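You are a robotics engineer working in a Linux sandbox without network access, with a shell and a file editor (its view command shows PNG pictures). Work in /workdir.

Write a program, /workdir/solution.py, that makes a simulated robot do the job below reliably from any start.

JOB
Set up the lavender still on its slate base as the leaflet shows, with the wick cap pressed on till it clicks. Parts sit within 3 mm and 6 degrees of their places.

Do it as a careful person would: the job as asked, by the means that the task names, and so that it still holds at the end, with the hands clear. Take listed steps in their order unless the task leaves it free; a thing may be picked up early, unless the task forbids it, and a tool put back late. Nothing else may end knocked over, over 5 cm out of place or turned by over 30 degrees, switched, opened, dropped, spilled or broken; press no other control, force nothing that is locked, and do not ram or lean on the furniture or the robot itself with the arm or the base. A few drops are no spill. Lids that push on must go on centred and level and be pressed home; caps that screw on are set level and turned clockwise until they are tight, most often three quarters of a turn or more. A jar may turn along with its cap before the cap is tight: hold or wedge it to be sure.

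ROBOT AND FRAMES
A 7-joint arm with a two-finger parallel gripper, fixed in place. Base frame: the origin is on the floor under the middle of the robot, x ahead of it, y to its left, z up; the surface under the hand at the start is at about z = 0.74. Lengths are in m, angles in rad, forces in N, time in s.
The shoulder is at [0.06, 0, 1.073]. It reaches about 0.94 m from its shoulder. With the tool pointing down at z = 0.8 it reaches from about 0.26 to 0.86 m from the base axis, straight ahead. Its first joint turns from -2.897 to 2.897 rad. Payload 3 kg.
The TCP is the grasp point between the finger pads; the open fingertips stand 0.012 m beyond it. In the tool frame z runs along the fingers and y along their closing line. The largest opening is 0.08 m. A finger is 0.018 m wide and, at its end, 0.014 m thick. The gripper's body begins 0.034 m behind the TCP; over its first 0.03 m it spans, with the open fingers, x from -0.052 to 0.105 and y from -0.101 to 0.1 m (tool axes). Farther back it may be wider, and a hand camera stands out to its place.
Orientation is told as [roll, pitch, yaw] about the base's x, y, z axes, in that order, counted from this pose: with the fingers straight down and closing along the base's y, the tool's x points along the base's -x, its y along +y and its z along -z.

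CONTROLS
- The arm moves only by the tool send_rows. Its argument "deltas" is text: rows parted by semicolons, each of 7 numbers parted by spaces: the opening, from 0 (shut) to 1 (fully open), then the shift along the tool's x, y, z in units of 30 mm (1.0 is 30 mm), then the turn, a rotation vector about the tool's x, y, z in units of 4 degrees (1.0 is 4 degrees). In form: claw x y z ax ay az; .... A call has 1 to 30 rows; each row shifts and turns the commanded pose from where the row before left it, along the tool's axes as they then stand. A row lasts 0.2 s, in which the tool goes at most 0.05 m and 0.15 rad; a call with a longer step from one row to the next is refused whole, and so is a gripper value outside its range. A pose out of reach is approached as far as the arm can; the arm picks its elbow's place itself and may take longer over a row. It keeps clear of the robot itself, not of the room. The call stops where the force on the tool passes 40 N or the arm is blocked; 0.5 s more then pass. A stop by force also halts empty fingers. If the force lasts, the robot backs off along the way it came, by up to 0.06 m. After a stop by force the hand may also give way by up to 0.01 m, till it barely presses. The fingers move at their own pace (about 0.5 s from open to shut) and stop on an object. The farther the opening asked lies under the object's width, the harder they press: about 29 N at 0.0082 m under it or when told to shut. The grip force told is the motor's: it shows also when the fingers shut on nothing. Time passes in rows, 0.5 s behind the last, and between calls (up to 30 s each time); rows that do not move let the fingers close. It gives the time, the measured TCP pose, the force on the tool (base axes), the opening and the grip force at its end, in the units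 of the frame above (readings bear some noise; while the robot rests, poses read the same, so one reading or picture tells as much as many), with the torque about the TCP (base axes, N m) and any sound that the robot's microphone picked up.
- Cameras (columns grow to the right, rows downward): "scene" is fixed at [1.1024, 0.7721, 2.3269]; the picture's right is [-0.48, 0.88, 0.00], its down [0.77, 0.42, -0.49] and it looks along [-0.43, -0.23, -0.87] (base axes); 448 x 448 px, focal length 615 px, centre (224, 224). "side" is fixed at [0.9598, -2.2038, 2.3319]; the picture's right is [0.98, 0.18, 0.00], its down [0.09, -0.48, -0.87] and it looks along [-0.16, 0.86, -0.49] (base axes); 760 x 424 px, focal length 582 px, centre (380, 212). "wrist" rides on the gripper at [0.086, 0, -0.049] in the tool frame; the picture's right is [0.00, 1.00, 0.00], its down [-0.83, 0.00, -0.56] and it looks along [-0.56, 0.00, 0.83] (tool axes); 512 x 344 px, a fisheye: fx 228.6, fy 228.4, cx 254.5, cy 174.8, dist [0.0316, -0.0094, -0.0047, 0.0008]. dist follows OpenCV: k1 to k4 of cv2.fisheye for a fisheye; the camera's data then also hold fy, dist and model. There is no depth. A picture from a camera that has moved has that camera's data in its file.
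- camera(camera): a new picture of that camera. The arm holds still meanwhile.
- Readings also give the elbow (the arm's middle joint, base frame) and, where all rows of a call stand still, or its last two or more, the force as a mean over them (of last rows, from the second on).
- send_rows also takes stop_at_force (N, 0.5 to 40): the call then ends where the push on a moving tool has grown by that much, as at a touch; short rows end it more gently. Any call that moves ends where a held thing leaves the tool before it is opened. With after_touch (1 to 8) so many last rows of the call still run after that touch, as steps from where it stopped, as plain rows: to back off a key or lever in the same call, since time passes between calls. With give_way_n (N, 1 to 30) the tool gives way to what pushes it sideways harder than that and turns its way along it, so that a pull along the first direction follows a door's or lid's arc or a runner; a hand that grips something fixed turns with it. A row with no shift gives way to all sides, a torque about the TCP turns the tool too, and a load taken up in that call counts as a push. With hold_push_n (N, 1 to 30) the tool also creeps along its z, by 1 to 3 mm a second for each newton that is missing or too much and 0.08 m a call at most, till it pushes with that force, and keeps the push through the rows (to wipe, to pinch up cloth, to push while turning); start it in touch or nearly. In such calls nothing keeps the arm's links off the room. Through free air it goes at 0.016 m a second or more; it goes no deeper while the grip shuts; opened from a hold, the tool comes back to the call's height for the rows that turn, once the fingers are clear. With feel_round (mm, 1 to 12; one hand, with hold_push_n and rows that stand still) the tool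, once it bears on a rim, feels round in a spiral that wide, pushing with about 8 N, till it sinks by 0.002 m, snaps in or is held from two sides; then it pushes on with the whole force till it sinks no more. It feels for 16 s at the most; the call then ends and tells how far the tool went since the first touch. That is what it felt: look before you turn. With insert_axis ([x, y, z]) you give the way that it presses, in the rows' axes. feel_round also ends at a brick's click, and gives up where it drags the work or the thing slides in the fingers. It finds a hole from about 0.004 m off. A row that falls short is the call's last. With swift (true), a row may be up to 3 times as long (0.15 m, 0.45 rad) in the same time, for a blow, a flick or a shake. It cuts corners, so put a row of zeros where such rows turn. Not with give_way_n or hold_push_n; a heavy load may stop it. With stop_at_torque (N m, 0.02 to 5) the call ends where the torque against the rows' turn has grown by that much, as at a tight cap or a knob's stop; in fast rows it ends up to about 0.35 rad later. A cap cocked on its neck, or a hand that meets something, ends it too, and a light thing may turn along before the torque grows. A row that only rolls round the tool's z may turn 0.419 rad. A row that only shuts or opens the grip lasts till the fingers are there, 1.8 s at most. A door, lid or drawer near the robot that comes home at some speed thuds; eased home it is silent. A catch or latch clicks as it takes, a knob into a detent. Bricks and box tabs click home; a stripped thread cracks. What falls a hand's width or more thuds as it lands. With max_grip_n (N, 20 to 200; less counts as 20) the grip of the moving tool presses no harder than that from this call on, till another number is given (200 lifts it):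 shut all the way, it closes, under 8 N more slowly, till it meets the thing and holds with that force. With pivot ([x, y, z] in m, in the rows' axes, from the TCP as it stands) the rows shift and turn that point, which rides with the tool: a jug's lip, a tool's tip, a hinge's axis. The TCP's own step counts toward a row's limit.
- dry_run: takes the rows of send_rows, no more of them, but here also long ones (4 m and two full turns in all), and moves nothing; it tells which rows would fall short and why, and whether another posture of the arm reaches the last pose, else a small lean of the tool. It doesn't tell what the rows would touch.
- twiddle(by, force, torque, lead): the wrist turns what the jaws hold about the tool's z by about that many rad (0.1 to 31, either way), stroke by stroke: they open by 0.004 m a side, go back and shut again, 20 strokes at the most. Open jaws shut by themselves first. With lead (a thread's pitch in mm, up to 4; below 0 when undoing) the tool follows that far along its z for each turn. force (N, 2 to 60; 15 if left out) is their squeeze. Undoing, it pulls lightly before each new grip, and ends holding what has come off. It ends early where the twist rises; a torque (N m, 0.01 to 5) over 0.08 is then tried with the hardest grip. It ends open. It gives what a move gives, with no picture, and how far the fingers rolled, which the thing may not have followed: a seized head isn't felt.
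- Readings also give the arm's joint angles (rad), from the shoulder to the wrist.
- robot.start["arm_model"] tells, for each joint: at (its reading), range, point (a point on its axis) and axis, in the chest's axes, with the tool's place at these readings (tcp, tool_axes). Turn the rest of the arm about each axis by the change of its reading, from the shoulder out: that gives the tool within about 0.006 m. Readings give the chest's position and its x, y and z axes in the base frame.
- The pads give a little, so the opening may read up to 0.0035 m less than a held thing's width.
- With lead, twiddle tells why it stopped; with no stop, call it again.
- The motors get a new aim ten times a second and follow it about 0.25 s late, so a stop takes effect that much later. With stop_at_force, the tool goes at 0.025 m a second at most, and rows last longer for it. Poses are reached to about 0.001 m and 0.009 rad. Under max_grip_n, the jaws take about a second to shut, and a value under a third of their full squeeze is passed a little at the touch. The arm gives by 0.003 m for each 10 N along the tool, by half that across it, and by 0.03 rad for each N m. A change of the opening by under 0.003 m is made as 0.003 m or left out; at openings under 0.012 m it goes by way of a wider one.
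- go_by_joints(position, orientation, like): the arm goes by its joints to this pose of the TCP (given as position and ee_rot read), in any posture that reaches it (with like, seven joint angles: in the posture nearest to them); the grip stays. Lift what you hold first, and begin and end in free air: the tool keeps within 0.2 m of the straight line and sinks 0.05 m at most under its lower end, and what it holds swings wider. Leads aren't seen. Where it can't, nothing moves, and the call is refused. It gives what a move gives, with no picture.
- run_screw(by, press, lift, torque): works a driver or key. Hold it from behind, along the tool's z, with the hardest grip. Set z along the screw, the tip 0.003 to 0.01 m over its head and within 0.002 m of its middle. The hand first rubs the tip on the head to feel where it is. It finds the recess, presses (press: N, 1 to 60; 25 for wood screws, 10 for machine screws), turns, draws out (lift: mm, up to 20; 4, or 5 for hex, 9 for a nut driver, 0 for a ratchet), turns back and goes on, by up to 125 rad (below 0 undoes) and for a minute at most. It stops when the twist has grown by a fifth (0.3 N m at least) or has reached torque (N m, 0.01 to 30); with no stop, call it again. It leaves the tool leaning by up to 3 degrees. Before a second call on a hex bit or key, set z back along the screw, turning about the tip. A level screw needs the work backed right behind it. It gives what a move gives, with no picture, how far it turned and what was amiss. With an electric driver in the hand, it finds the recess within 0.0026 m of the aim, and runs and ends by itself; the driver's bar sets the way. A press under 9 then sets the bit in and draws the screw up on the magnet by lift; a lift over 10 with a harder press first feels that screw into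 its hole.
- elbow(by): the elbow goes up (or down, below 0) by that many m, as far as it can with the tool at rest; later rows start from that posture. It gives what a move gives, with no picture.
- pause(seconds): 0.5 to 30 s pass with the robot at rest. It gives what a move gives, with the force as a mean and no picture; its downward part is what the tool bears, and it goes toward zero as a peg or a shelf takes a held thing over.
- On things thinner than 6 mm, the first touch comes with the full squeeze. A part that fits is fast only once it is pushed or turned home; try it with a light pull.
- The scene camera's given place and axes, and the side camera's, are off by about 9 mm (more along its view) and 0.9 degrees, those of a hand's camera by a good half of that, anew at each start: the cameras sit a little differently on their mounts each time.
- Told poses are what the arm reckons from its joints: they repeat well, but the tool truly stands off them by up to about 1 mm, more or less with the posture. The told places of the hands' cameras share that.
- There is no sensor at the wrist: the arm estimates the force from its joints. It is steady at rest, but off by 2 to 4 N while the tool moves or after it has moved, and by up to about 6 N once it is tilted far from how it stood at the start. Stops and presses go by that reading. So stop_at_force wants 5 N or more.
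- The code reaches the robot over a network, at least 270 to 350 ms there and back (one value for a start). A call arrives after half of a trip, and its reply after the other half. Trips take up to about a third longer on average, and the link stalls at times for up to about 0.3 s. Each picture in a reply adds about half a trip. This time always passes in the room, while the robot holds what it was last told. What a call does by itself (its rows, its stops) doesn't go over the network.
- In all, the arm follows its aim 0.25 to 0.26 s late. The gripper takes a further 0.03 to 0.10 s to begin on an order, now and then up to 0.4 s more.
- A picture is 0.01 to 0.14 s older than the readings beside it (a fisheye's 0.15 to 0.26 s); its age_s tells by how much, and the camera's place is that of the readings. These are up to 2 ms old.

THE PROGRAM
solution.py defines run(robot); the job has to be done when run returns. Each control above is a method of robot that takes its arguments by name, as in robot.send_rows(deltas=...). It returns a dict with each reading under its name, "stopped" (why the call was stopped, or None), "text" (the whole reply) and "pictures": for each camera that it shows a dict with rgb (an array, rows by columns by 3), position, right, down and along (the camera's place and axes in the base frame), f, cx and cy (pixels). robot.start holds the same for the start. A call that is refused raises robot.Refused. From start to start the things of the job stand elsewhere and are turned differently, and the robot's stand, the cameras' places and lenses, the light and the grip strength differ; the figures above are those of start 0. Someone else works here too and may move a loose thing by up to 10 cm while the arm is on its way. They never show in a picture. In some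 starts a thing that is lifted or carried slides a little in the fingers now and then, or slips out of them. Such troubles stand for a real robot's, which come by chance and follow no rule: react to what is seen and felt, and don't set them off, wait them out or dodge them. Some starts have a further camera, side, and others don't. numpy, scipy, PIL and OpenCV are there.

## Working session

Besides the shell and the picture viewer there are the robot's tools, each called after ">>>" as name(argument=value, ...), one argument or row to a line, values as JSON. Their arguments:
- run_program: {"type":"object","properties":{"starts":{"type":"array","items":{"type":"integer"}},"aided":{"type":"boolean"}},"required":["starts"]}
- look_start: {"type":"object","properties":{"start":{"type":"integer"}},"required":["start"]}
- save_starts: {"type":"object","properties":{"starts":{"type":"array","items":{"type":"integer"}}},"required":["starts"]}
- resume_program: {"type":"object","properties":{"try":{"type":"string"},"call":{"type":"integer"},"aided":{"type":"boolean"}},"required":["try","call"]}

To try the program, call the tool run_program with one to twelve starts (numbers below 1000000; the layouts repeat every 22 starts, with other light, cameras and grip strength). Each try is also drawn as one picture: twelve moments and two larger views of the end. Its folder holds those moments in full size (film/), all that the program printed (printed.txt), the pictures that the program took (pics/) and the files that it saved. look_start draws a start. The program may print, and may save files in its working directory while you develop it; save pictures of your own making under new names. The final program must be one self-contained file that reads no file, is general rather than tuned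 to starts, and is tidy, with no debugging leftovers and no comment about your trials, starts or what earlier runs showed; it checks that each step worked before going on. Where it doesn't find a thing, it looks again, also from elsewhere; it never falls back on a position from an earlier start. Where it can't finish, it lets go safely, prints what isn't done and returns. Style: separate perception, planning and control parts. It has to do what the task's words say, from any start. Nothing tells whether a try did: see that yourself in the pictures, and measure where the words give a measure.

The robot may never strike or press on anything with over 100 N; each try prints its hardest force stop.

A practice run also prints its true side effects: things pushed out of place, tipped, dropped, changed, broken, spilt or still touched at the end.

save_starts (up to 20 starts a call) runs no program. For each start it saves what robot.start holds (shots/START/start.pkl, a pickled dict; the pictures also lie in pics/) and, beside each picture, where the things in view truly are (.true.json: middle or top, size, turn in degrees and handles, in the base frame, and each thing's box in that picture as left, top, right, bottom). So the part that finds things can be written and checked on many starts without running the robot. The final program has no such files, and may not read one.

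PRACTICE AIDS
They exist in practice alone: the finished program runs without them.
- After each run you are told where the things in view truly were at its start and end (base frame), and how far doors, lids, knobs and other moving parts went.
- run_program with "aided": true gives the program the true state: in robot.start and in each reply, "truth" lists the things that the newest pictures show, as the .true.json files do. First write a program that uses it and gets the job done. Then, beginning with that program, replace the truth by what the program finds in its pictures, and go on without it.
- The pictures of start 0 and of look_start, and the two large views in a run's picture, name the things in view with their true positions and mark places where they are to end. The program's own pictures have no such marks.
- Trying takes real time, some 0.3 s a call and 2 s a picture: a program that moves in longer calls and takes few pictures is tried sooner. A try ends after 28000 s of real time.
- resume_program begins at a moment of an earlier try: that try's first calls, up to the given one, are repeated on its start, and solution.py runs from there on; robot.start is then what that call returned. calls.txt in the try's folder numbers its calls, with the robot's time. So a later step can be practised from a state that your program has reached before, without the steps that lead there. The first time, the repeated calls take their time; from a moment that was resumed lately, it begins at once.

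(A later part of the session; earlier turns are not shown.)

```bash
cd /workdir; cat dev/src/b2_parts.py dev/src/c1_see.py
```

```text
def bends(corners, radius):
    """A path through these corners with each one rounded off to this radius."""
    corners = np.array(corners, float)
    path = [corners[0]]
    for before, corner, after in zip(corners, corners[1:], corners[2:]):
        back, onward = unit(before - corner), unit(after - corner)
        half = np.arccos(back @ onward) / 2
        centre = corner + unit(back + onward) * radius / np.sin(half)
        ends = [corner + side * radius / np.tan(half) - centre for side in (back, onward)]
        path += list(centre + radius * unit(np.linspace(*ends, 12)))
    return path + [corners[-1]]


def helix(radius, low, high, turns):
    angles = np.linspace(-2 * np.pi * turns, 0, 200)
    return radius * heading(angles) + np.linspace(low, high, 200)[:, None] * UP


LUGS = 48 * heading(np.radians([90, 210, 330]))
FLAME, DROP = np.array([[-72.5, 0, 0], [72.5, 0, 0]])
HOLES = np.concatenate([FLAME + LUGS, DROP + LUGS])

SLATE = Shape(Block("grey", (-150, -70, 0), (150, 70, 18)),
              *(Lathe("grey", hoop(4.5, 7.7, 17, 18.3), at=hole[:2]) for hole in HOLES),
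              Lathe("brass", hoop(21.5, 25.5, 17, 22), at=FLAME[:2]),
              Lathe("grey", hoop(21.5, 25.5, 17, 22), at=DROP[:2]), period=2 * np.pi)
BURNER = Shape(Lathe("brass", [(0, 0), (20, 0), (20, 19.5), (18, 22), (8.3, 22), (8.3, 29), (0, 29)]))
BEAKER = Shape(Lathe("grey", cup(17, 20, 0, 3, 42)))
CAP = Shape(Lathe("grey", [(0, 0), (13, 0), (13, 14.3), (3, 17.5), (3, 25.3), (0, 25.3)]))
LEG = Shape(Lathe("black", disc(7, 11, 61)),
            Lathe("grey", [(0, 0), (4, 0), (4, 70), (2.8, 72), (0, 72)]))
RING = Shape(Lathe("black", hoop(44.6, 50.5, 0, 14)),
             *(Lathe("black", disc(10, 0, 14), at=lug[:2]) for lug in LUGS), period=2 * np.pi / 3)
BOILER = Shape(Lathe("copper", [(0, 0), (43, 0), (43, 6), (51, 7), (53.5, 22), (54, 34), (49.6, 44.7), (41, 54), (28, 59),
                                (28, 74), (24.3, 74), (24.3, 55), (0, 55)]))
BUCKET = Shape(Lathe("copper", [(0, 0), (43, 0), (43, 6), (51, 6), (51, 70), (47.7, 70), (47.7, 7), (0, 7)]))
COLUMN = Shape(Lathe("copper", [(0, 0), (22.7, 0), (22.7, 9.5), (28, 9.5), (28, 52), (24.3, 52), (24.3, 14), (0, 14)]))
CARTRIDGE = Shape(Lathe("grey", disc(22, 0, 20)), Lathe("purple", [(0, 20), (20.5, 20), (19, 24), (0, 24)]))
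HEAD = Shape(Lathe("copper", [(0, 0), (22.7, 0), (22.7, 9.5), (28, 9.5), (30, 20), (29.3, 28.7), (24, 37.3), (16, 43), (9.4, 46), (0, 46)]),
             Lathe("brass", cup(5.8, 9.4, 45, 46, 60)))
COIL = Shape(Tube("copper", helix(41.2, 3.8, 49.8, 4), 3.4), Tube("copper", [(41.2, 0, 49.8), (0, 0, 56)], 3.4),
             Lathe("copper", disc(9.4, 54, 69)), Lathe("brass", cup(5.8, 9.4, 69, 71, 86)), period=2 * np.pi)
PIPE = Shape(Tube("copper", bends([(-72.5, 0, 70), (-72.5, 0, 110), (72.5, 0, 55), (72.5, 0, 0)], 14), 5),
             Tube("wood", [(-24.6, 0, 91.8), (14.5, 0, 77)], 9), period=2 * np.pi)
RACK = Shape(Block("wood", (-62, -42, 0), (62, 42, 20)), period=np.pi)
STAND = Shape(Block("wood", (-92, -25, -12), (92, 25, 0)), Block("wood", (-83, -10.5, -1), (-62, 10.5, 70)),
              Lathe("wood", disc(11, 69, 84), at=(-72.5, 0)), Lathe("wood", disc(11, -1, 14), at=(72.5, 0)),
              period=2 * np.pi)
PIPE_IN_STAND = Shape(*PIPE.solids, *STAND.solids, period=2 * np.pi)
LEAFLET = Shape(Block("grey", (-210, 0, 6), (210, 4, 305), lean=0.5, spacing=10 * MM), period=2 * np.pi)

# The hand, in the tool's frame; a finger's y counts from its pad.
FINGER = Shape(Block("black", (-10, 0, -10), (10, 15, 12), spacing=SPACING),
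               Block("grey", (-11, 0, -22), (11, 22, -9)), Block("grey", (-12, 0, -36), (12, 29, -21)))
PALM = Shape(Block("grey", (-32, -103, -105), (32, 103, -34), spacing=7 * MM),
             Block("grey", (-54, -18, -90), (-20, 18, -34), spacing=7 * MM),
             Block("grey", (70, -18, -75), (107, 18, -34), spacing=7 * MM),
             Block("grey", (20, -18, -120), (95, 18, -70), spacing=7 * MM))
FOOT_HEIGHTS = {LEG: 9 * MM, PIPE_IN_STAND: 12 * MM}

CAMERA_MOUNT = pose((0.086, 0, -0.0494), Rotation.from_matrix(
    [[0, -0.8265, -0.563], [1, 0, 0], [0, -0.563, 0.8265]]).as_rotvec())
PALM_ROWS = 24
FINGER_ROW = 240
LENS_CIRCLE = 255


def fingers(tool, opening):
    return [Body(FINGER, tool @ upright((0, 0, 0), turn) @ pose((0, opening / 2, 0)))
            for turn in (0, np.pi)]


# ======================================================================================
# Perception
# ======================================================================================

class View:
    """A picture of the hand camera, with the tool's pose and the opening at that time."""

    def __init__(self, picture, tool, opening, mount):
        self.tool, self.opening = tool, opening
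        self.camera = tool @ mount
        self.focal = np.array([picture["f"], picture.get("fy", picture["f"])])
        self.centre = np.array([picture["cx"], picture["cy"]])
        self.distortion = np.r_[picture["dist"][::-1], 1]
        self.rgb = cv2.GaussianBlur(np.asarray(picture["rgb"], np.float32), (0, 0), 0.6)
        self.size = np.array(self.rgb.shape[1::-1])
        dx, dy = (cv2.Sobel(self.rgb, -1, *order, scale=1 / 8) for order in ((1, 0), (0, 1)))
        tensor = np.stack([dx * dx - dy * dy, 2 * dx * dy], -1).sum(2)
        power = (dx * dx + dy * dy).sum(2)
        self.grain = max(np.sqrt(np.percentile(power[40:240, 100:400], 20)), 1.0)
        self.ridges = tensor / (power[..., None] + (4 * self.grain) ** 2)

    @property
    def eye(self):
        return self.camera[:3, 3]

    def project(self, points, camera=None):
        local = apply(inverse(self.camera if camera is None else camera), points)
        off_axis = np.maximum(np.hypot(local[..., 0], local[..., 1]), 1e-9)
        angle = np.minimum(np.arctan2(off_axis, local[..., 2]), 1.6)
        scale = angle * np.polyval(self.distortion, angle ** 2) / off_axis
        return self.centre + self.focal * local[..., :2] * scale[..., None]

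    def shows(self, pixels):
        """Which pixels lie in the picture, inside the lens's circle and off the palm."""
        inside = np.all((pixels > 3) & (pixels < self.size - [4, PALM_ROWS]), -1)
        return inside & (np.linalg.norm(pixels - self.centre, axis=-1) < LENS_CIRCLE)

    def sees(self, points, bodies):
        """Which points neither these bodies nor the fingers hide."""
        seen = self.shows(self.project(points))
        for body in [*bodies, *fingers(self.tool, self.opening)]:
            seen[seen] = ~body.blocks(points[seen], unit(self.eye - points[seen]))
        return seen


def sample(image, pixels, smooth=cv2.INTER_LINEAR):
    """The image's values at an array of (column, row) places."""
    places = pixels.reshape(-1, 2).astype(np.float32)
    count = len(places)
    places = np.resize(places, (count // 4096 + 1, min(4096, count + 1), 2))
    values = cv2.remap(image, places, None, smooth, borderMode=cv2.BORDER_REPLICATE)
    channels = image.shape[2:]
    return values.reshape(-1, *channels)[:count].reshape(*pixels.shape[:-1], *channels)


class Outline:
    """The edges of a body that a view should show, in the body's own frame."""

    def __init__(self, view, body, others=(), cell=1.5):
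        self.view = view
        eye = apply(inverse(body.frame), view.eye)
        points, across = body.shape.edges(eye)
        placed = apply(body.frame, points)
        seen = np.flatnonzero(view.sees(placed, [body, *others]))
        seen = seen[thinned(view.project(placed[seen]), cell)]
        self.points, self.across = points[seen], across[seen]
        self.pixels = view.project(placed[seen])
        self.normals = unit(view.project(apply(body.frame, self.points + 1e-4 * self.across))
                            - self.pixels)
        rays = unit(self.points - eye)
        covered = [body.shape.blocks(self.points + side * 1.3 * MM * self.across - 0.2 * rays, rays)
                   for side in (1, -1)]
        self.outer = covered[0] != covered[1]
        self.weights = np.where(self.outer, 1.0, 0.5)

    def agreement(self, pixels):
        """How well the picture's edges run along the outline, were it at these pixels."""
        x, y = self.normals.T
        ridges = sample(self.view.ridges, pixels)
        return (ridges[..., 0] * (x * x - y * y) + ridges[..., 1] * 2 * x * y) @ self.weights

    def measure(self, frame, reach):
        """For each point: how far (px) the picture's nearest edge lies from it, and how
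        clear that edge is (0 to 1)."""
        pixels = self.view.project(apply(frame, self.points))
        offsets = np.arange(-reach - 0.75, reach + 1, 0.5)
        colours = sample(self.view.rgb, pixels[:, None] + offsets[:, None] * self.normals[:, None],
                         cv2.INTER_CUBIC)
        slope = np.linalg.norm(np.diff(colours, axis=1), axis=2) / 0.5
        before, middle, after = slope[:, :-2], slope[:, 1:-1], slope[:, 2:]
        places = offsets[1:-2] + 0.25
        peaks = middle * ((middle >= before) & (middle > after))
        best = np.argmax(np.sqrt(peaks) * np.exp(-(places / reach) ** 2), 1)
        before, peak, after = (array[np.arange(len(best)), best] for array in (before, peaks, after))
        fine = 0.25 * (after - before) / np.maximum(2 * peak - before - after, 1e-6)
        clarity = peak ** 2 / (peak ** 2 + (4 * self.view.grain) ** 2)
        return places[best] + np.clip(fine, -0.25, 0.25), clarity


def nudged(body, change):
    """The body's frame after a shift and a turn (base axes) about its middle."""
    middle = apply(body.frame, body.shape.middle)
    return pose(middle + change[:3], change[3:]) @ shifted(body.frame, -middle)


def pixel_rates(outline, body):
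    """How the outline's pixels move with each of the six changes of `nudged`."""
    here = outline.view.project(apply(body.frame, outline.points))
    return np.stack([outline.view.project(apply(nudged(body, change), outline.points)) - here
                     for change in 1e-4 * np.eye(6)], -1) / 1e-4


def search(body, views, shifts, others=()):
    """The one of these shifts at which the pictures' edges agree best with the body."""
    score, weight = np.zeros(len(shifts)), 1e-6
    for view in views:
        outline = Outline(view, body, others, cell=3)
        if len(outline.points):
            rates = pixel_rates(outline, body)[..., :3]
            score += outline.agreement(outline.pixels + np.einsum("pik,sk->spi", rates, shifts))
            weight += outline.weights.sum()
    best = score.argmax()
    return Body(body.shape, shifted(body.frame, shifts[best])), score[best] / weight


def refine(body, views, leeway, others=(), reaches=(3, 2, 1.5, 1.5)):
    """Moves the body, within the leeway of the six changes, onto the pictures' edges.
    Gives it back with the share of its outer edges that the pictures show."""
    start, change, leeway = body, np.zeros(6), np.asarray(leeway, float)
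    for round_, reach in enumerate(reaches):
        if round_ % 2 == 0:
            outlines = [Outline(view, body, others) for view in views]
            outlines = [outline for outline in outlines if len(outline.points)]
            if not outlines:
                return start, 0.0
        rates = np.concatenate([np.einsum("pi,pik->pk", o.normals, pixel_rates(o, body))
                                for o in outlines]) * leeway
        misses, clarity = map(np.concatenate, zip(*(o.measure(body.frame, reach) for o in outlines)))
        trust = clarity * np.concatenate([o.weights for o in outlines])
        step = np.zeros(6)
        for _ in range(6):
            weights = trust / (1 + ((misses - rates @ step) / (0.3 * reach)) ** 2) ** 2 / 4
            step = np.linalg.solve((rates.T * weights) @ rates + np.eye(6),
                                   (rates.T * weights) @ misses - change)
        change += step
        body = Body(body.shape, nudged(start, change * leeway))
    outer = np.concatenate([o.outer for o in outlines])
    shown = clarity * (np.abs(misses - rates @ step) < 0.9)
    return body, shown[outer].sum() / max(outer.sum(), 20)
```

```bash
cd /workdir; cat dev/src/c2_cal.py dev/src/c3_find.py
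```

```text
def calibrate(views, slate):
    """Fits the camera's mount to the slate's holes as these views show them. Gives the
    mount, the slate, and how far (px) the views still disagree."""
    holes = (HOLES + [0, 0, 18.3]) * MM
    sightings = []
    for view in views:
        guess, _ = search(slate, [view], shifts_within(12 * MM, MM, rise=6 * MM))
        fitted, shown = refine(guess, [view], [5 * MM] * 3 + [0.02] * 3, reaches=(4, 3, 2, 1.5, 1.5))
        points = apply(fitted.frame, holes)
        seen = view.sees(points, []) & (shown > 0.4)
        sightings.append((view, holes[seen], view.project(points[seen])))

    def misses(unknown):
        mount = CAMERA_MOUNT @ pose(unknown[:3], unknown[3:6])
        frame = upright(unknown[6:9], unknown[9])
        return np.concatenate([(view.project(apply(frame, points), view.tool @ mount) - pixels).ravel()
                               for view, points, pixels in sightings] + [unknown[:6] * 20])

    start = np.r_[np.zeros(6), slate.frame[:3, 3], yaw_of(slate.frame)]
    fit = least_squares(misses, start, x_scale=MM, loss="soft_l1", f_scale=0.5)
    spread = fit.fun.std() if len(fit.fun) > 40 else np.inf
    return (CAMERA_MOUNT @ pose(fit.x[:3], fit.x[3:6]),
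            Body(SLATE, upright(fit.x[6:9], fit.x[9])), spread)


def shifts_within(reach, step, rise=0.0):
    marks = np.arange(-reach, reach + step / 2, step)
    shifts = grid(marks, marks, np.linspace(-rise, rise, 1 + 2 * int(np.ceil(rise / step / 2)))).reshape(-1, 3)
    return shifts[np.linalg.norm(shifts[:, :2], axis=1) < reach + step / 2]


# Brightness, red over green and green over blue (logarithms, counted from the table top's)
# of each colour: their usual values and their spreads.
COLOURS = {
    "copper": ((-1.2, 0.78, 0.42), (0.8, 0.28, 0.28)),
    "brass": ((-1.1, 0.28, 0.82), (0.6, 0.14, 0.28)),
    "purple": ((-0.8, 0.22, -0.92), (0.5, 0.14, 0.22)),
    "black": ((-2.3, 0.07, -0.03), (0.6, 0.16, 0.22)),
    "grey": ((-0.4, -0.11, -0.22), (0.7, 0.07, 0.09)),
    "wood": ((-0.8, 0.18, 0.21), (0.45, 0.07, 0.09)),
    "table": ((-0.1, 0.00, 0.00), (0.45, 0.035, 0.04)),
}


def tint(rgb):
    """The cubic term undoes the camera's flattening of highlights."""
    red, green, blue = np.moveaxis(np.log(np.maximum(rgb, 0) + 8) + 0.55 * (rgb / 255) ** 3, -1, 0)
    return np.stack([green, red - green, green - blue], -1)


def table_tint(views):
    """The tint of the table top, as the commonest one in the middle of the pictures."""
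    tints = np.concatenate([tint(view.rgb[60:230:4, 150:360:4]).reshape(-1, 3) for view in views])
    tints = tints[tints[:, 0] > np.percentile(tints[:, 0], 40)]
    middle = np.median(tints, 0)
    for width in (0.2, 0.1, 0.06, 0.06):
        middle = np.median(tints[np.linalg.norm((tints - middle)[:, 1:], axis=1) < width], 0)
    return middle


def colour_odds(view, table):
    """For each colour, an image of how likely each pixel is to show it."""
    tints = tint(view.rgb) - table
    odds = {name: np.exp(-0.5 * (((tints - usual) / spread) ** 2).sum(-1)) / np.prod(spread)
            for name, (usual, spread) in COLOURS.items()}
    total = sum(odds.values()) + 0.1
    return {name: (value / total).astype(np.float32) for name, value in odds.items()}


def colour_share(body, views, others=()):
    """How far the body has its own colours in the pictures, and the table round it not."""
    shape, inside, outside = body.shape, [np.zeros(1)], [np.zeros(1)]
    points, colours = apply(body.frame, shape.points[shape.sparse]), shape.colours[shape.sparse]
    normals = shape.normals[shape.sparse] @ body.frame[:3, :3].T
    round_it = apply(body.frame, shape.hull * [1, 1, 0] + 8 * MM * unit(shape.hull * [1, 1, 0]))
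    for view in views:
        seen = np.sum(normals * unit(view.eye - points), 1) > 0.4
        seen[seen] = view.sees(points[seen], [body, *others])
        for colour in set(colours[seen]):
            inside.append(sample(view.odds[colour], view.project(points[seen & (colours == colour)])))
        outside.append(sample(view.odds[shape.solids[0].colour],
                              view.project(round_it[view.sees(round_it, [body])])))
    return np.concatenate(inside).mean() * (1 - np.concatenate(outside).mean())


class ColourVolume:
    """The space over a stretch of the table, with the colours that the views agree on."""

    CELL, LAYER, LAYERS = 4 * MM, 8 * MM, 16

    def __init__(self, views, low, high, level):
        self.level = level
        cells = grid(level + self.LAYER * (np.arange(self.LAYERS) + 0.5),
                     *map(np.arange, low, high, [self.CELL] * 2))[..., [1, 2, 0]]
        self.places = cells[0, ..., :2]
        self.views, self.colours, self.matches = views, {}, {}
        self.pixels = [view.project(cells).astype(np.float32) for view in views]
        self.seen = [view.shows(pixels) & (pixels[..., 1] < FINGER_ROW)
                     for view, pixels in zip(views, self.pixels)]

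    def colour(self, name):
        if name not in self.colours:
            votes = sum(sample(view.odds[name], pixels) * seen
                        for view, pixels, seen in zip(self.views, self.pixels, self.seen))
            self.colours[name] = (votes / (sum(self.seen) + 0.3)).astype(np.float32) ** 2
        return self.colours[name]

    def match(self, shape, frame):
        """Over the stretch: how well the shape's colours fill it and end at its skin."""
        inside, outside = shape.probes()
        score = np.zeros(self.places.shape[:2], np.float32)
        for (points, colours), weight in ((inside, 1.0), (outside, -0.8)):
            for point, colour in zip(apply(frame, points), colours):
                layer = self.colour(colour)[np.clip(int(point[2] / self.LAYER), 0, self.LAYERS - 1)]
                shift = np.c_[np.eye(2), -np.rint(point[1::-1] / self.CELL)]
                score += weight / len(points) * cv2.warpAffine(layer, shift, layer.shape[::-1],
                                                               flags=cv2.INTER_NEAREST)
        return score

    def candidates(self, shape, count, taken, yaws=None):
        """The likeliest places of the shape that none of the taken bodies covers."""
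        foot = FOOT_HEIGHTS.get(shape, 0.0)
        if shape not in self.matches:
            if yaws is None:
                yaws = np.arange(0, shape.period + 1e-6, 8 * MM / shape.radius)
            scores = np.array([self.match(shape, upright(foot * UP, yaw)) for yaw in yaws])
            self.matches[shape] = scores.max(0), yaws[scores.argmax(0)]
        score, best_yaw = self.matches[shape]
        near_table = ndimage.uniform_filter(self.colour("table")[0], 60) > 0.1
        peaks = (score == ndimage.maximum_filter(score, 7)) & (score > 0.01) & near_table
        order = np.argsort(-score[peaks])
        bodies = (Body(shape, upright((*place, self.level + foot), yaw))
                  for place, yaw in zip(self.places[peaks][order], best_yaw[peaks][order]))
        return list(itertools.islice((body for body in bodies if stands_free(body, taken)), count))


def stands_free(body, others):
    """Whether the body is within the arm's reach and has its bit of table to itself."""
    if not 0.2 < np.linalg.norm(body.frame[:2, 3]) < 1.05:
        return False
    inner = apply(body.frame, 0.6 * body.shape.hull)
    return not any(other.covers(inner).any() for other in others)


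def nearest_views(views, body, count):
    """The views that show the body largest."""
    middle = apply(body.frame, body.shape.middle)
    showing = [view for view in views if view.sees(middle[None], [])[0]]
    return sorted(showing, key=lambda view: np.linalg.norm(view.eye - middle))[:count]


def settle(body, views, reach, others=(), turn=None):
    """Fits a body that stands upright within `reach` and `turn` of where it is thought to
    be. Gives it back with the fit's quality (0 to 1)."""
    shape = body.shape
    turn = min(shape.period / 2, 1.5 * reach / shape.radius if turn is None else turn)
    turns = np.linspace(-turn, turn, 1 + 2 * int(turn * shape.radius / (2.5 * MM)))
    shifts = shifts_within(reach, max(reach / 8, MM))
    body, _ = max((search(Body(shape, body.frame @ upright((0, 0, 0), angle)), views, shifts, others)
                   for angle in turns), key=lambda found: found[1])
    body, shown = refine(body, views, [5 * MM, 5 * MM, 0, 0, 0, 0.1 * bool(shape.period)], others)
    return body, shown * np.sqrt(colour_share(body, views, others))


def marks_shown(slate, views):
    """How much brighter the white marks round the slate's holes are than the holes."""
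    circle = heading(np.linspace(0, 2 * np.pi, 8, endpoint=False))
    marks = (HOLES[:, None] + 18 * UP + np.array([6, 13])[:, None, None, None] * circle) * MM
    inner, outer = np.mean([sample(view.rgb, view.project(apply(slate.frame, marks))).mean((1, 2, 3))
                            for view in views], 0)
    return inner - outer


def find_slate(volume, views):
    fits = [settle(body, nearest_views(views, body, 2), 16 * MM)
            for body in volume.candidates(SLATE, 3, [])]
    slate, quality = max(fits, key=lambda fit: fit[1], default=(None, 0))
    if quality < 0.25:
        return None
    ways = [Body(SLATE, slate.frame @ upright((0, 0, 0), turn)) for turn in (0, np.pi)]
    return max(ways, key=lambda way: marks_shown(way, nearest_views(views, way, 3)))


def find_leaflet(volume, views, taken):
    """The leaflet leans at the back of the table, facing the robot."""
    facing = np.arange(-1.5, 0, 0.04)
    fits = [(body, 0) for body in volume.candidates(LEAFLET, 6, taken, facing)]
    for _ in range(2):
        fits = [settle(body, nearest_views(views, body, 3), 40 * MM, taken, turn=0.12)
                for body, _ in fits]
    leaflet, quality = max(fits, key=lambda fit: fit[1], default=(None, 0))
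    return leaflet if quality > 0.3 else None


def find_parts(volume, views, wanted, taken):
    """Finds things of the wanted shapes, the surest first, each on a spot of its own."""
    wanted, found, fits = list(wanted), [], {}
    while wanted:
        options = []
        for shape in set(wanted):
            for body in volume.candidates(shape, 3 if shape.period else 12, taken + found):
                key = shape, *body.frame[:2, 3]
                if key not in fits:
                    fits[key] = settle(body, nearest_views(views, body, 3), 8 * MM, taken + found)
                options.append(fits[key])
        options = [fit for fit in options if fit[1] > 0.4 and stands_free(fit[0], taken + found)]
        if not options:
            break
        body, quality = max(options, key=lambda fit: fit[1])
        body.quality = quality  # DEV
        found.append(body)
        wanted.remove(body.shape)
    return found
```

```bash
cd /workdir; cat dev/src/d1_plan.py dev/src/d2_parts.py
```

```text
# ======================================================================================
# Planning
# ======================================================================================

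DOWN = np.diag([-1.0, 1.0, -1.0, 1.0])


class Arm:
    """The arm's kinematics, with the elbow kept up."""

    def __init__(self, start):
        model = start["arm_model"]
        chest = np.array(start["chest position"])
        self.rest, self.limits = np.array(model["at"]), np.array(model["range"])
        self.points, self.axes = np.array(model["point"]) + chest, unit(np.array(model["axis"]))
        self.tool = pose(np.array(model["tcp"]) + chest,
                         Rotation.from_matrix(np.array(model["tool_axes"]).T).as_rotvec())
        self.shoulder = self.points[0] * [1, 1, 0]

    def forward(self, angles):
        """For rows of joint angles: the tool's pose, and each joint's point and axis."""
        frames = np.tile(np.eye(4), (len(angles), 1, 1))
        points, axes = [], []
        for point, axis, change in zip(self.points, self.axes, (angles - self.rest).T):
            points.append(frames[:, :3, :3] @ point + frames[:, :3, 3])
            axes.append(frames[:, :3, :3] @ axis)
            turn = np.tile(np.eye(4), (len(angles), 1, 1))
            turn[:, :3, :3] = Rotation.from_rotvec(change[:, None] * axis).as_matrix()
            turn[:, :3, 3] = point - turn[:, :3, :3] @ point
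            frames = frames @ turn
        return frames @ self.tool, np.stack(points, 1), np.stack(axes, 1)

    def solve(self, tools):
        """For each pose of the tool: how awkward it is (infinite: out of reach), and each
        joint's point and axis."""
        tools = np.array(tools)
        polar = np.array([self.polar(tool) for tool in tools])
        angles = np.tile([0, 0.4, 0, 1.9, 0, 0.9, 0.0], (len(tools), 1))
        angles[:, 0], angles[:, 6] = polar[:, 0], -polar[:, 3]
        for _ in range(20):
            reached, points, axes = self.forward(angles)
            turns = Rotation.from_matrix(tools[:, :3, :3] @ reached[:, :3, :3].swapaxes(1, 2))
            errors = np.c_[tools[:, :3, 3] - reached[:, :3, 3], 0.3 * turns.as_rotvec()]
            rates = np.concatenate([np.cross(axes, reached[:, None, :3, 3] - points), 0.3 * axes], 2)
            rates[:, 2] = 0
            steps = np.linalg.solve(rates @ rates.swapaxes(1, 2) + 2e-4 * np.eye(7),
                                    rates @ errors[..., None])[..., 0]
            angles += steps / np.maximum(np.abs(steps).max(1, keepdims=True) / 0.3, 1)
        low, high = self.limits.T + [[0.3], [-0.3]]
        low[3], low[5] = 0.62, 0.22
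        slack = np.minimum(angles - low, high - angles) * [1, 1, 1, 0.8, 1, 1.5, 1]
        awkward = (np.maximum(1 - slack / 0.4, 0) ** 2).sum(1)
        feasible = (slack.min(1) > 0) & (np.linalg.norm(errors, axis=1) < MM)
        return np.where(feasible, awkward, np.inf), np.concatenate([points, axes], 2)

    def polar(self, tool):
        """A pose as azimuth and distance from the shoulder, height, twist of the wrist and
        two angles of lean. Between two poses the wrist can follow these straight."""
        x, y, height = tool[:3, 3] - self.shoulder
        azimuth, yaw = np.arctan2(y, x), yaw_of(tool @ DOWN)
        middle = -self.limits[6].mean()
        lean = rotvec_of(upright((0, 0, 0), -yaw) @ tool @ DOWN)
        return np.array([azimuth, np.hypot(x, y), height, middle + wrapped(yaw - azimuth - middle),
                         *lean[:2]])

    def tool_at(self, azimuth, distance, height, twist=0.0, roll=0.0, pitch=0.0):
        position = self.shoulder + distance * heading(azimuth) + height * UP
        return upright(position, azimuth + twist) @ pose(rotvec=(roll, pitch, 0)) @ DOWN


class Planner:
    """Finds grasps and routes that keep the hand, the arm and the load off the bodies."""

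    FAR = 30 * MM

    def __init__(self, arm, level, bodies):
        self.arm, self.level = arm, level
        clouds = [body.cloud() for body in bodies] + [np.zeros((1, 3))]
        self.obstacles = cKDTree(np.concatenate(clouds))

    def clearance(self, points, within=FAR):
        nearest = self.obstacles.query(points, distance_upper_bound=within)[0].min()
        return min(nearest, points[:, 2].min() - self.level, within)

    def arm_clearance(self, tool, joints):
        """The forearm and the wrist count as chains of balls; they bulge to the left."""
        points, axes = joints[:, :3], joints[:, 3:]
        wrist, left = points[5], axes[5]
        waist = wrist - 0.2 * axes[4]
        chains = [(points[3], waist, 62 * MM), (waist + 0.03 * left, wrist + 0.08 * left, 45 * MM),
                  (wrist - 0.01 * left, wrist + 0.07 * left, 50 * MM), (wrist, points[6], 52 * MM),
                  (points[6] - 0.03 * axes[6], apply(tool, (0, 0, -0.14)), 46 * MM)]
        return min(self.clearance(steps_between(first, second, 20 * MM), radius + self.FAR) - radius
                   for first, second, radius in chains)

    def stance_costs(self, tools, opening, hover):
        """What it costs to come down to each of these poses from `hover` above it."""
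        awkward, joints = self.arm.solve(tools)
        costs = np.maximum(awkward, self.arm.solve([raised(tool, hover) for tool in tools])[0])
        tips = finger_cloud(opening)
        for index in np.flatnonzero(np.isfinite(costs)):
            tool = tools[index]
            gaps = np.array([self.clearance(apply(tool, tips), 10 * MM),
                             self.clearance(apply(tool, PALM.cloud)),
                             self.arm_clearance(tool, joints[index])])
            least, ample = np.array([[2.4, 5, 5], [8, 20, 30]]) * MM
            tightness = np.maximum((ample - gaps) / (ample - least), 0)
            costs[index] += np.inf if tightness.max() > 1 else (tightness ** 2) @ [0.7, 1.5, 1.0]
        return costs

    def grasp(self, body, target, grips):
        """The best way to take the body and set it at the target: the grip, the body turned
        to suit it, and the target turned to suit it. None if there is no way."""
        period = body.shape.period or np.radians(12)
        turns = [upright((0, 0, 0), angle) for angle in np.arange(0, 2 * np.pi - 1e-6, period)]
        best, least = None, np.inf
        for grip in sorted(grips, key=lambda grip: grip.cost):
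            if grip.cost >= least:
                break
            takes, sets = ([frame @ turn @ grip.tool for turn in turns] for frame in (body.frame, target))
            costs = self.stance_costs(takes, grip.opening, LOOK_HEIGHT)[:, None] + grip.cost
            if costs.min() >= least:
                continue
            costs = costs + self.stance_costs(sets, grip.release, LOOK_HEIGHT)
            twists = [np.array([self.arm.polar(tool)[3] for tool in tools]) for tools in (takes, sets)]
            costs += 0.05 * np.abs(twists[0][:, None] - twists[1]) + 0.02 * np.abs(twists[1])
            take, set_ = np.unravel_index(costs.argmin(), costs.shape)
            if costs.min() < least:
                best, least = (grip, turns[take], turns[set_]), costs.min()
        return best

    def route(self, start, goal, opening, load=None):
        """Poses from start to goal: up, across and down, as low as is safe. `load` is a
        body in the tool's frame. None if there is no such route."""
        points = [PALM.cloud, finger_cloud(opening)] + ([load.cloud()] if load else [])
        points = np.concatenate(points)
        points = points[thinned(points, 7 * MM)]
        first, last = self.arm.polar(start), self.arm.polar(goal)
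        heights = max(first[2], last[2]) + np.arange(0, 0.33, 0.03)
        options = sorted(itertools.product(heights, (0, 0.04, 0.08, 0.14, 0.22)), key=sum)
        for height, drawn_in in [(0, 0), *options]:
            corners = np.array([first, first, last, last])
            corners[1:3, 2] = np.maximum(corners[1:3, 2], height)
            corners[1:3, 1] = np.minimum(corners[1:3, 1], corners[:, 1].max() - drawn_in)
            path = self.paced(corners)
            if self.is_clear(path, points):
                return path
        return None

    def paced(self, corners):
        """The poses along these polar corners, a row's step apart, slow at the ends."""
        scales = np.array([corners[:, 1].max(), 1, 1, 0.36, 0.36, 0.36])
        reach = np.r_[0, np.cumsum(np.linalg.norm(np.diff(corners, axis=0) * scales, axis=1) + 1e-9)]
        marks = [0.0]
        while marks[-1] < reach[-1]:
            marks.append(marks[-1] + min(36 * MM, 10 * MM + 0.6 * marks[-1],
                                         5 * MM + 0.4 * (reach[-1] - marks[-1])))
        marks = np.array(marks[1:]) * reach[-1] / marks[-1]
        return [self.arm.tool_at(*place) for place in
                np.stack([np.interp(marks, reach, column) for column in corners.T], 1)]

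    def is_clear(self, path, points):
        for tool in path:
            needed = min(25 * MM, 4 * MM + 0.3 * min(gap(tool, path[0]), gap(tool, path[-1])))
            if self.clearance(apply(tool, points), needed) < needed:
                return False
        awkward, joints = self.arm.solve(path)
        return (np.isfinite(awkward[2:-2]).all()
                and all(self.arm_clearance(*both) > 5 * MM for both in zip(path, joints)))


def finger_cloud(opening):
    return np.concatenate([finger.cloud() for finger in fingers(np.eye(4), opening)])


LOOK_HEIGHT = 60 * MM


@dataclass
class Grip:
    """The tool's pose in a part's frame, with the part's width there."""

    tool: np.ndarray
    width: float
    cost: float = 0.0

    @property
    def opening(self):
        return self.width + 14 * MM

    @property
    def release(self):
        return self.width + 10 * MM


def grips(at, width, yaws=(0,), pitches=(0, 8, 16, 24, 32, 40), cost=0.0):
    """Grips at a point (mm), from above or leaning about the closing line. A leaning hand
    takes hold higher, so that the fingertips reach no lower."""
    found = []
    for yaw, pitch in itertools.product(np.radians(yaws), {*pitches, *(-p for p in pitches)}):
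        pitch = np.radians(pitch)
        dip = 12 * (np.cos(pitch) - 1) + 10 * abs(np.sin(pitch))
        tool = upright((np.array(at) + dip * UP) * MM, yaw) @ pose(rotvec=(0, pitch, 0)) @ DOWN
        found.append(Grip(tool, width * MM, cost + 7 * abs(pitch)))
    return found


def wall_grips(radius, height, width, angles):
    return [grip for angle in angles
            for grip in grips(radius * heading(np.radians(angle)) + height * UP, width,
                              (angle + 90, angle - 90), cost=abs(angle - angles[0]) / 60)]


def pipe_grips():
    """Grips on the slanting stretch of the pipe, rolled round it and leaning along it."""
    along = unit(np.array([145, 0, -55.0]))
    found = []
    for offset, width in ((0, 18), (-10, 18), (10, 18), (-36, 10), (-46, 10), (38, 10), (56, 10)):
        at = (np.array([-5, 0, 84.4]) + offset * along) * MM
        for roll, pitch, yaw in itertools.product(np.radians(range(-56, 57, 8)),
                                                  np.radians(range(-56, 57, 8)), (0, np.pi)):
            tool = pose(at, roll * along) @ pose(rotvec=(0, pitch, 0)) @ upright((0, 0, 0), yaw) @ DOWN
            found.append(Grip(tool, width * MM, abs(offset) / 50 + 4 * np.hypot(1.5 * roll, pitch)))
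    return found


@dataclass
class Step:
    """One part of the still: its place in the slate's frame, how deep it sinks in there,
    and the earlier steps whose parts it rests on."""

    name: str
    shape: Shape
    place: np.ndarray
    depth: float
    grips: list
    supports: tuple = ()


def leaflet_steps():
    def step(name, shape, spot, height, depth, ways, *supports):
        return Step(name, shape, pose((spot + height * UP) * MM), depth * MM, ways, supports)

    legs = [f"leg {number}" for number in range(1, 7)]
    ring_grips = wall_grips(47.2, 15.5, 7, (30, 10, 50))
    return [
        step("burner", BURNER, FLAME, 18, 4, grips((0, 0, 20), 40)),
        step("beaker", BEAKER, DROP, 18, 4, grips((0, 0, 32), 40)),
        step("wick cap", CAP, FLAME, 40, 7, grips((0, 0, 15.5), 26), "burner"),
        *(step(leg, LEG, hole, 7, 11, grips((0, 0, 57), 14)) for leg, hole in zip(legs, HOLES)),
        step("flame ring", RING, FLAME, 68, 11, ring_grips, *legs[:3]),
        step("drop ring", RING, DROP, 68, 11, ring_grips, *legs[3:]),
        step("boiler", BOILER, FLAME, 76, 6, grips((0, 0, 73.5), 56), "flame ring"),
        step("bucket", BUCKET, DROP, 76, 6, wall_grips(48.9, 62, 4, (0,)), "drop ring"),
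        step("column", COLUMN, FLAME, 140.5, 9.5, grips((0, 0, 42), 56), "boiler"),
        step("coil", COIL, DROP, 83, 63, grips((0, 0, 77), 19, range(0, 360, 15)), "bucket"),
        step("cartridge", CARTRIDGE, FLAME, 154.5, 38, grips((0, 0, 26), 44), "column"),
        step("head", HEAD, FLAME, 183, 9.5, grips((0, 0, 60), 19), "column"),
        step("pipe", PIPE, 0 * UP, 157, 14, pipe_grips(), "head", "coil"),
    ]
```

```bash
cd /workdir; cat dev/tools.py dev/g1.py dev/mont.py; cat solution.py | head -120; ls runs; ls start0 start0/pics
```

```text
import sys,pickle,time;sys.path.insert(0,'/workdir/dev')
from sol import *
from mont import mont,lab
np.set_printoptions(precision=2,suppress=True,linewidth=170)
def told(c):
    T=np.eye(4);T[:3,:3]=Rotation.from_matrix(np.array([c['right'],c['down'],c['along']]).T).as_matrix();T[:3,3]=c['position'];return T
def load(path,x=np.zeros(6)):
    S=pickle.load(open(path,'rb'))
    e=np.median([(told(c)@inverse(CAMERA_MOUNT))[:3,3]-c['tcp'] for c in S],0)
    mount=CAMERA_MOUNT@pose(x[:3],-x[3:])
    V=[View(c,shifted(told(c)@inverse(CAMERA_MOUNT),-e),c['width'],mount) for c in S]
    for v,c in zip(V,S): v.raw=c
    return V
def overlay(v,bodies,others=(),size=490,pad=1.25,flip=False,gamma=0.75,box=None):
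    px=np.concatenate([v.project(b.cloud()) for b in bodies])
    c=(px.min(0)+px.max(0))/2;h=min((px.max(0)-px.min(0)).max()/2*pad+3,260)
    if box is not None: c,h=np.array(box[:2]),box[2]
    k=size/(2*h)
    M=np.array([[k,0,size/2-k*c[0]],[0,k,size/2-k*c[1]]])
    im=cv2.warpAffine(np.clip(v.rgb,0,255),M,(size,size),flags=cv2.INTER_CUBIC)
    im=(255*(np.clip(im,0,255)/255)**gamma).astype(np.uint8)
    for b in bodies:
        o=Outline(v,b,[*others,*[q for q in bodies if q is not b]])
        for p,ou in zip(o.pixels@M[:,:2].T+M[:,2],o.outer):
            cv2.circle(im,tuple(np.rint(p*8).astype(int)),8,(0,255,0) if ou else (0,200,255),-1,cv2.LINE_AA,3)
    return im[::-1,::-1].copy() if flip else im
def fitprofile(shape,obs,iters=5,view_sd=0.5,corner_sd=1.0,reach=(4,3,2,2,1.5),verbose=True):
    """obs: list of (frame, [views], leeway6, others). Fits the corners of all lathes."""
    L=[s for s in shape.solids if isinstance(s,Lathe)];other=[s for s in shape.solids if not isinstance(s,Lathe)]
    C0=[l.corners.copy() for l in L];C=[c.copy() for c in C0];off=np.cumsum([0]+[len(c) for c in C]);nc=off[-1]
    obs=[list(o) for o in obs];shifts={}
    for it in range(iters):
        sh=Shape(*[Lathe(l.colour,c/MM,at=l.origin[:2]/MM) for l,c in zip(L,C)],*other,period=shape.period)
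        rows=[];nv=sum(len(o[1]) for o in obs);N=2*nc+6*len(obs)+3*nv;iv=0
        for io,(fr,vs,lee,oth) in enumerate(obs):
            for v in vs:
                sft=shifts.setdefault(iv,np.zeros(3));b=Body(sh,shifted(fr,sft));o=Outline(v,b,oth)
                if len(o.points):
                    m,cl=o.measure(b.frame,reach[min(it,len(reach)-1)]);R=np.einsum('pi,pik->pk',o.normals,pixel_rates(o,b))
                    J=np.zeros((len(m),N));best=np.full(len(m),0.0004)
                    for il,(l,c) in enumerate(zip(L,C)):
                        q=o.points-l.origin;rz=np.c_[np.hypot(q[:,0],q[:,1]),q[:,2]];er=unit(q*[1,1,0])@b.frame[:3,:3].T
                        Jr=(R[:,:3]*er).sum(1);Jz=R[:,:3]@b.frame[:3,2]
                        for k in range(len(c)):
                            k2=(k+1)%len(c);d=c[k2]-c[k];t=np.clip((rz-c[k])@d/(d@d+1e-12),0,1);dist=np.linalg.norm(rz-c[k]-t[:,None]*d,axis=1)
                            s=dist<best;best[s]=dist[s];J[s,:2*nc]=0
                            for kk,w in((k,1-t),(k2,t)):
                                J[s,2*(off[il]+kk)]+=(w*Jr)[s]*corner_sd*MM;J[s,2*(off[il]+kk)+1]+=(w*Jz)[s]*corner_sd*MM
                    J[:,2*nc+6*io:2*nc+6*io+6]=R*lee;J[:,2*nc+6*len(obs)+3*iv:][:,:3]=R[:,:3]*view_sd*MM
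                    rows.append((J,m,cl*o.weights))
                iv+=1
        J,m,w0=map(np.concatenate,zip(*rows));x=np.zeros(N);prior=np.zeros(N)
        prior[:2*nc]=(np.concatenate(C)-np.concatenate(C0)).ravel()/MM/corner_sd;prior[-3*nv:]=np.concatenate([shifts[i] for i in range(nv)])/MM/view_sd
        for _ in range(8):
            w=w0/(1+((m-J@x)/(0.35*reach[min(it,len(reach)-1)]))**2)**2/2
            H=(J.T*w)@J+np.eye(N);x=np.linalg.solve(H,(J.T*w)@m-prior)
        for il in range(len(C)):
            d=x[2*off[il]:2*off[il+1]].reshape(-1,2)*corner_sd*MM;d[C[il][:,0]==0]=0;C[il]=C[il]+d
        for io,o in enumerate(obs): o[0]=nudged(Body(sh,o[0]),x[2*nc+6*io:][:6]*o[2])
        for i in range(nv): shifts[i]=shifts[i]+x[2*nc+6*len(obs)+3*i:][:3]*view_sd*MM
    sd=np.sqrt(np.diag(np.linalg.inv(H)))[:2*nc].reshape(-1,2)*corner_sd
    if verbose:
        for il,c in enumerate(C): print('  ',L[il].colour,' '.join(f'({r/MM:.1f}{"?" if s[0]>0.6*corner_sd else ""},{z/MM:.1f}{"?" if s[1]>0.6*corner_sd else ""})' for (r,z),s in zip(c,sd[off[il]:])))
    return Shape(*[Lathe(l.colour,c/MM,at=l.origin[:2]/MM) for l,c in zip(L,C)],*other,period=shape.period),obs,shifts
def fitparams(make,p0,sd,obs,reaches=(6,4,3,2,2,1.5,1.5),verbose=True):
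    """make(p)->Shape. obs: list of (frame, views, leeway, others)."""
    p0=np.array(p0,float);sd=np.ones(len(p0))*sd;p=p0.copy();obs=[list(o) for o in obs];n=len(p)
    for reach in reaches:
        sh=make(p);sp=[make(p+0.4*np.minimum(sd[k],1)*np.eye(n)[k]) for k in range(n)];rows=[];N=n+6*len(obs)
        for io,(fr,vs,lee,oth) in enumerate(obs):
            b=Body(sh,fr)
            for v in vs:
                o=Outline(v,b,oth)
                if not len(o.points): continue
                m,cl=o.measure(fr,reach);J=np.zeros((len(m),N));J[:,n+6*io:n+6*io+6]=np.einsum('pi,pik->pk',o.normals,pixel_rates(o,b))*lee
                eye=apply(inverse(fr),v.eye)
                def disp(s):
                    P,A=s.edges(eye);d,i=cKDTree(np.c_[P,0.002*A]).query(np.c_[o.points,0.002*o.across])
                    return ((v.project(apply(fr,P[i]))-o.pixels)*o.normals).sum(1)
                for k in range(n): J[:,k]=np.clip(disp(sp[k]),-2,2)/(0.4*min(sd[k],1))*sd[k]
                rows.append((J,m,cl*o.weights))
        J,m,w0=map(np.concatenate,zip(*rows));x=np.zeros(N);prior=np.zeros(N);prior[:n]=(p-p0)/sd
        for _ in range(8):
            w=w0/(1+((m-J@x)/(0.4*reach))**2)**2/2;H=(J.T*w)@J+np.eye(N);x=np.linalg.solve(H,(J.T*w)@m-prior)
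        p=p+x[:n]*sd
        for io,o in enumerate(obs): o[0]=nudged(Body(sh,o[0]),x[n+6*io:][:6]*o[2])
    if verbose: print('  p',p.round(2),'sd',(np.sqrt(np.diag(np.linalg.inv(H)))[:n]*sd).round(1))
    return make(p),obs,p
def searchyaw(sh,pos,vs,yaws,G,others=()):
    return max((search(Body(sh,upright(pos,y)),vs,G,others) for y in yaws),key=lambda r:r[1])
def truths(V):
    T={}
    for v in V:
        for t in v.raw.get('truth') or []: T[(t['name'],tuple(np.round(t['centre'],2)))]=t
    return list(T.values())
def tbody(t,sh): return Body(sh,upright((*t['centre'][:2],t['foot_top_z'][0]),np.radians(t['yaw'])))
NAMES={'slate base':SLATE,'spirit burner':BURNER,'small beaker':BEAKER,'wick cap':CAP,'iron leg':LEG,'trivet ring':RING,'copper boiler':BOILER,'cooling bucket':BUCKET,'copper column':COLUMN,'lavender cartridge':CARTRIDGE,'onion head':HEAD}
def load7(k):
    V=load(f'/workdir/runs/007_start{k}/shots.pkl');m,sl=pickle.load(open('/workdir/dev/mounts007.pkl','rb'))[k]
    for v in V: v.camera=v.tool@m
    return V,Body(SLATE,sl)
import sol
SN={v:k for k,v in vars(sol).items() if isinstance(v,Shape)}
NAMES.update({'cooling coil':COIL,'swan neck pipe':PIPE_IN_STAND})
from tools import *
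import os
def scene7(k):
    fn=f'/tmp/scene{k}.pkl'
    if not os.path.exists(fn):
        V,sl=load7(k);V=V[:10];tt=table_tint(V)
        for v in V: v.odds=colour_odds(v,tt)
        vol=ColourVolume(V,(-0.2,-0.2),(1.0,1.0),sl.frame[2,3]);lf=find_leaflet(vol,V,[sl])
        W=[BURNER,BEAKER,CAP,*[LEG]*6,RING,RING,BOILER,BUCKET,COLUMN,CARTRIDGE,HEAD,COIL,PIPE_IN_STAND]
        F=find_parts(vol,V,W,[sl,lf]);print(k,len(F),[(SN[b.shape],round(float(b.quality),2)) for b in F[-3:]],[b.frame[:2,3] for b in F if b.shape is CAP])
        pickle.dump([(SN[b.shape],b.frame) for b in [sl,lf,*F]],open(fn,'wb'))
    return [Body(getattr(sol,n),f) for n,f in pickle.load(open(fn,'rb'))]
if __name__=='__main__':
  for k in map(int,sys.argv[1:]):
    B=scene7(k);sl=B[0];arm=Arm(pickle.load(open(f'shots/{k}/start.pkl','rb')))
    p=[b for b in B if b.shape is PIPE_IN_STAND][0];B.remove(p);B+=[Body(PIPE,p.frame),Body(STAND,p.frame)]
    loose=B[2:];out=[];t0=time.time();cur=arm.tool_at(0.8,0.5,1.05)
    for st in leaflet_steps():
        b=[q for q in loose if q.shape is st.shape][0];loose.remove(b);B.remove(b)
        pl=Planner(arm,sl.frame[2,3],B);tg=sl.frame@st.place
        g=pl.grasp(b,raised(tg,0.0275) if st.name=='cartridge' else tg,st.grips)
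        if g is None: out.append(st.name+':NONE')
        else:
            a=b.frame@g[1]@g[0].tool;c=tg@g[2]@g[0].tool
            r1=Planner(arm,sl.frame[2,3],B+[b]).route(cur,raised(a,0.06),g[0].opening);r2=pl.route(raised(a,0.06),raised(c,st.depth+0.03),g[0].width,Body(st.shape,inverse(g[0].tool)));cur=raised(c,0.07)
            out.append(f'{st.name[:4]}:t{np.degrees(tilt_of(a@DOWN)):.0f},{np.degrees(arm.polar(a)[3]):.0f},{np.degrees(arm.polar(c)[3]):.0f}/{r1 and len(r1)}/{r2 and len(r2)}')
        B.append(Body(st.shape,tg))
    print(k,' '.join(out),f'{time.time()-t0:.0f}s',flush=True)
import sys,pickle,cv2,numpy as np
def mont(ims,cols,fn):
    h=max(i.shape[0] for i in ims);w=max(i.shape[1] for i in ims)
    rows=(len(ims)+cols-1)//cols
    M=np.zeros((rows*h,cols*w,3),np.uint8)
    for k,i in enumerate(ims): M[k//cols*h:k//cols*h+i.shape[0],k%cols*w:k%cols*w+i.shape[1]]=i
    cv2.imwrite(fn,M[...,::-1])
def lab(im,t):
    im=np.ascontiguousarray(im).copy();cv2.putText(im,str(t),(5,18),0,0.55,(255,255,0),1,cv2.LINE_AA);return im
if __name__=='__main__':
    S=pickle.load(open(sys.argv[1],'rb'));a,b=int(sys.argv[2]),int(sys.argv[3])
    mont([lab(c['rgb'],f"{i} {c['tag']}") for i,c in list(enumerate(S))[a:b]],3,'view/m.png')
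import numpy as np, cv2
from scipy.spatial.transform import Rotation as Rot
R0=np.diag([-1.,1.,-1.])
def rays(c,px):
    px=np.atleast_2d(np.array(px,float))
    x=(px[:,0]-c['cx'])/c['f']; y=(px[:,1]-c['cy'])/c.get('fy',c['f'])
    if c.get('model')=='fisheye':
        td=np.hypot(x,y); t=td.copy(); k=c['dist']
        for _ in range(10):
            t=td/(1+k[0]*t**2+k[1]*t**4+k[2]*t**6+k[3]*t**8)
        s=np.sin(t)/np.maximum(td,1e-9)
        v=np.stack([x*s,y*s,np.cos(t)],1)
    else:
        v=np.stack([x,y,np.ones_like(x)],1); v/=np.linalg.norm(v,axis=1)[:,None]
    M=np.array([c['right'],c['down'],c['along']],float)
    return v@M
def proj(c,P):
    P=np.asarray(P,float)
    M=np.array([c['right'],c['down'],c['along']],float)
    v=(P-np.array(c['position']))@M.T
    if c.get('model')=='fisheye':
        r=np.hypot(v[...,0],v[...,1]); t=np.arctan2(r,v[...,2]); k=c['dist']
        s=t*(1+k[0]*t**2+k[1]*t**4+k[2]*t**6+k[3]*t**8)/np.maximum(r,1e-12)
    else: s=1/v[...,2]
    return np.stack([c['cx']+c['f']*v[...,0]*s,c['cy']+c.get('fy',c['f'])*v[...,1]*s],-1)
def onz(c,px,z):
    d=rays(c,px); o=np.array(c['position'])
    return o+d*((z-o[2])/d[:,2])[:,None]
def tri(obs):
    A=np.zeros((3,3));b=np.zeros(3)
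    for c,px in obs:
        d=rays(c,px)[0];P=np.eye(3)-np.outer(d,d);A+=P;b+=P@np.array(c['position'])
    return np.linalg.solve(A,b)
import pickle, time, os
def pose_of(r):
    return np.array(r['position'],float), Rot.from_euler('xyz',r['ee_rot']).as_matrix()@R0
def Ryaw(y): return Rot.from_euler('z',y).as_matrix()@R0
class Arm:
    def __init__(s,robot):
        s.r=robot; s.last=robot.start; s.grip=min(1.0,robot.start['gripper_width']/0.08); s.n=0; s.shots=[]
    def pose(s): return pose_of(s.last)
    def rows(s,p,R,step=0.04,astep=0.12,grip=None):
        p0,Ra=s.pose(); rv=Rot.from_matrix(Ra.T@R).as_rotvec()
        n=max(1,int(np.ceil(max(np.linalg.norm(p-p0)/step,np.linalg.norm(rv)/astep))))
        g=s.grip if grip is None else grip
        out=[]
        for i in range(n):
            Ri=Ra@Rot.from_rotvec(rv*i/n).as_matrix()
            out.append([g,*(Ri.T@(p-p0)/n/0.03),*(np.degrees(rv/n)/4)])
        return out
    def send(s,rows,**k):
        s.last=s.r.send_rows(deltas='; '.join(' '.join(f'{v:.5f}' for v in r) for r in rows),**k)
        s.grip=rows[-1][0]
        return s.last
    def go(s,p,R=None,step=0.04,astep=0.12,grip=None,**k):
        p=np.array(p,float)
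        if R is None: R=s.pose()[1]
        rows=s.rows(p,R,step,astep,grip)
        for i in range(0,len(rows),30):
            r=s.send(rows[i:i+30],**k)
            if r['stopped']: print('STOP',r['stopped']); break
        q,Q=s.pose()
        print('go',p.round(4),'err',((q-p)*1000).round(1),np.degrees(Rot.from_matrix(Q@R.T).as_rotvec()).round(2),'F',r['contact_force'],'w',r['gripper_width'],r['gripper_force'],'j',r['joint angles'],'t',r['clock'])
        return r
    def shot(s,tag=''):
        r=s.r.camera(camera='wrist'); c=dict(r['pictures']['wrist']); c['tag']=tag
        c['tcp'],c['R']=s.pose(); c['truth']=r.get('truth'); c['width']=s.last['gripper_width']
        s.shots.append(c); return c
    def save(s):
        pickle.dump(s.shots,open('shots.pkl','wb'))
CP=np.array([0.086,0,-0.049]); CR=np.array([[0,1,0],[-0.8265,0,-0.563],[-0.563,0,0.8265]])
def tool_for_cam(campos,along,down):
    along=np.array(along,float);along/=np.linalg.norm(along);down=np.array(down,float);down-=along*(down@along);down/=np.linalg.norm(down)
    M=np.array([np.cross(down,along),down,along])
    R=Rot.from_matrix(M.T@CR).as_matrix()
    return np.array(campos)-R@CP,R
def polar(r,az,z): return np.array([0.06+r*np.cos(az),r*np.sin(az),z])
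def run(robot):
    a=Arm(robot)
    slate=[t for t in robot.start['truth'] if t['name']=='slate base'][0]
    p=a.pose()[0]
    a.go([p[0],p[1],1.06])
    for r,azs in ((0.42,(0,24,48,72,96)),(0.62,(92,70,48,26,4))):
        for az in np.radians(azs):
            a.go(polar(r,az,1.04),Ryaw(az)); a.shot('survey')
    c=np.array(slate['centre']); az=np.arctan2(c[1],c[0]-0.06); r=min(np.hypot(c[1],c[0]-0.06),0.66)
    a.go(polar(r-0.05,az,1.0),Ryaw(az))
    for dr,z,dy,tilt in ((-0.03,0.9,-1.4,0),(0,0.9,0,0.35),(-0.05,0.9,0,-0.15),(0,0.9,1.5,0),(0,0.9,3.0,0),(0.0,0.92,3.0,-0.3)):
        a.go(polar(r+dr,az,z),Ryaw(az+dy)@Rot.from_euler('y',tilt).as_matrix()); a.send([[1,0,0,0,0,0,0]]*2); a.shot('cal')
    a.save()
002_start1
003_start0
004_start0
005_start0
006_start1
007_start0
007_start1
007_start2
007_start3
007_start4
007_start5
007_start6
007_start7
007_start8
007_start9
start0:
pics

start0/pics:
000_scene.json
000_scene.png
000_side.json
000_side.png
000_wrist.json
000_wrist.png
```

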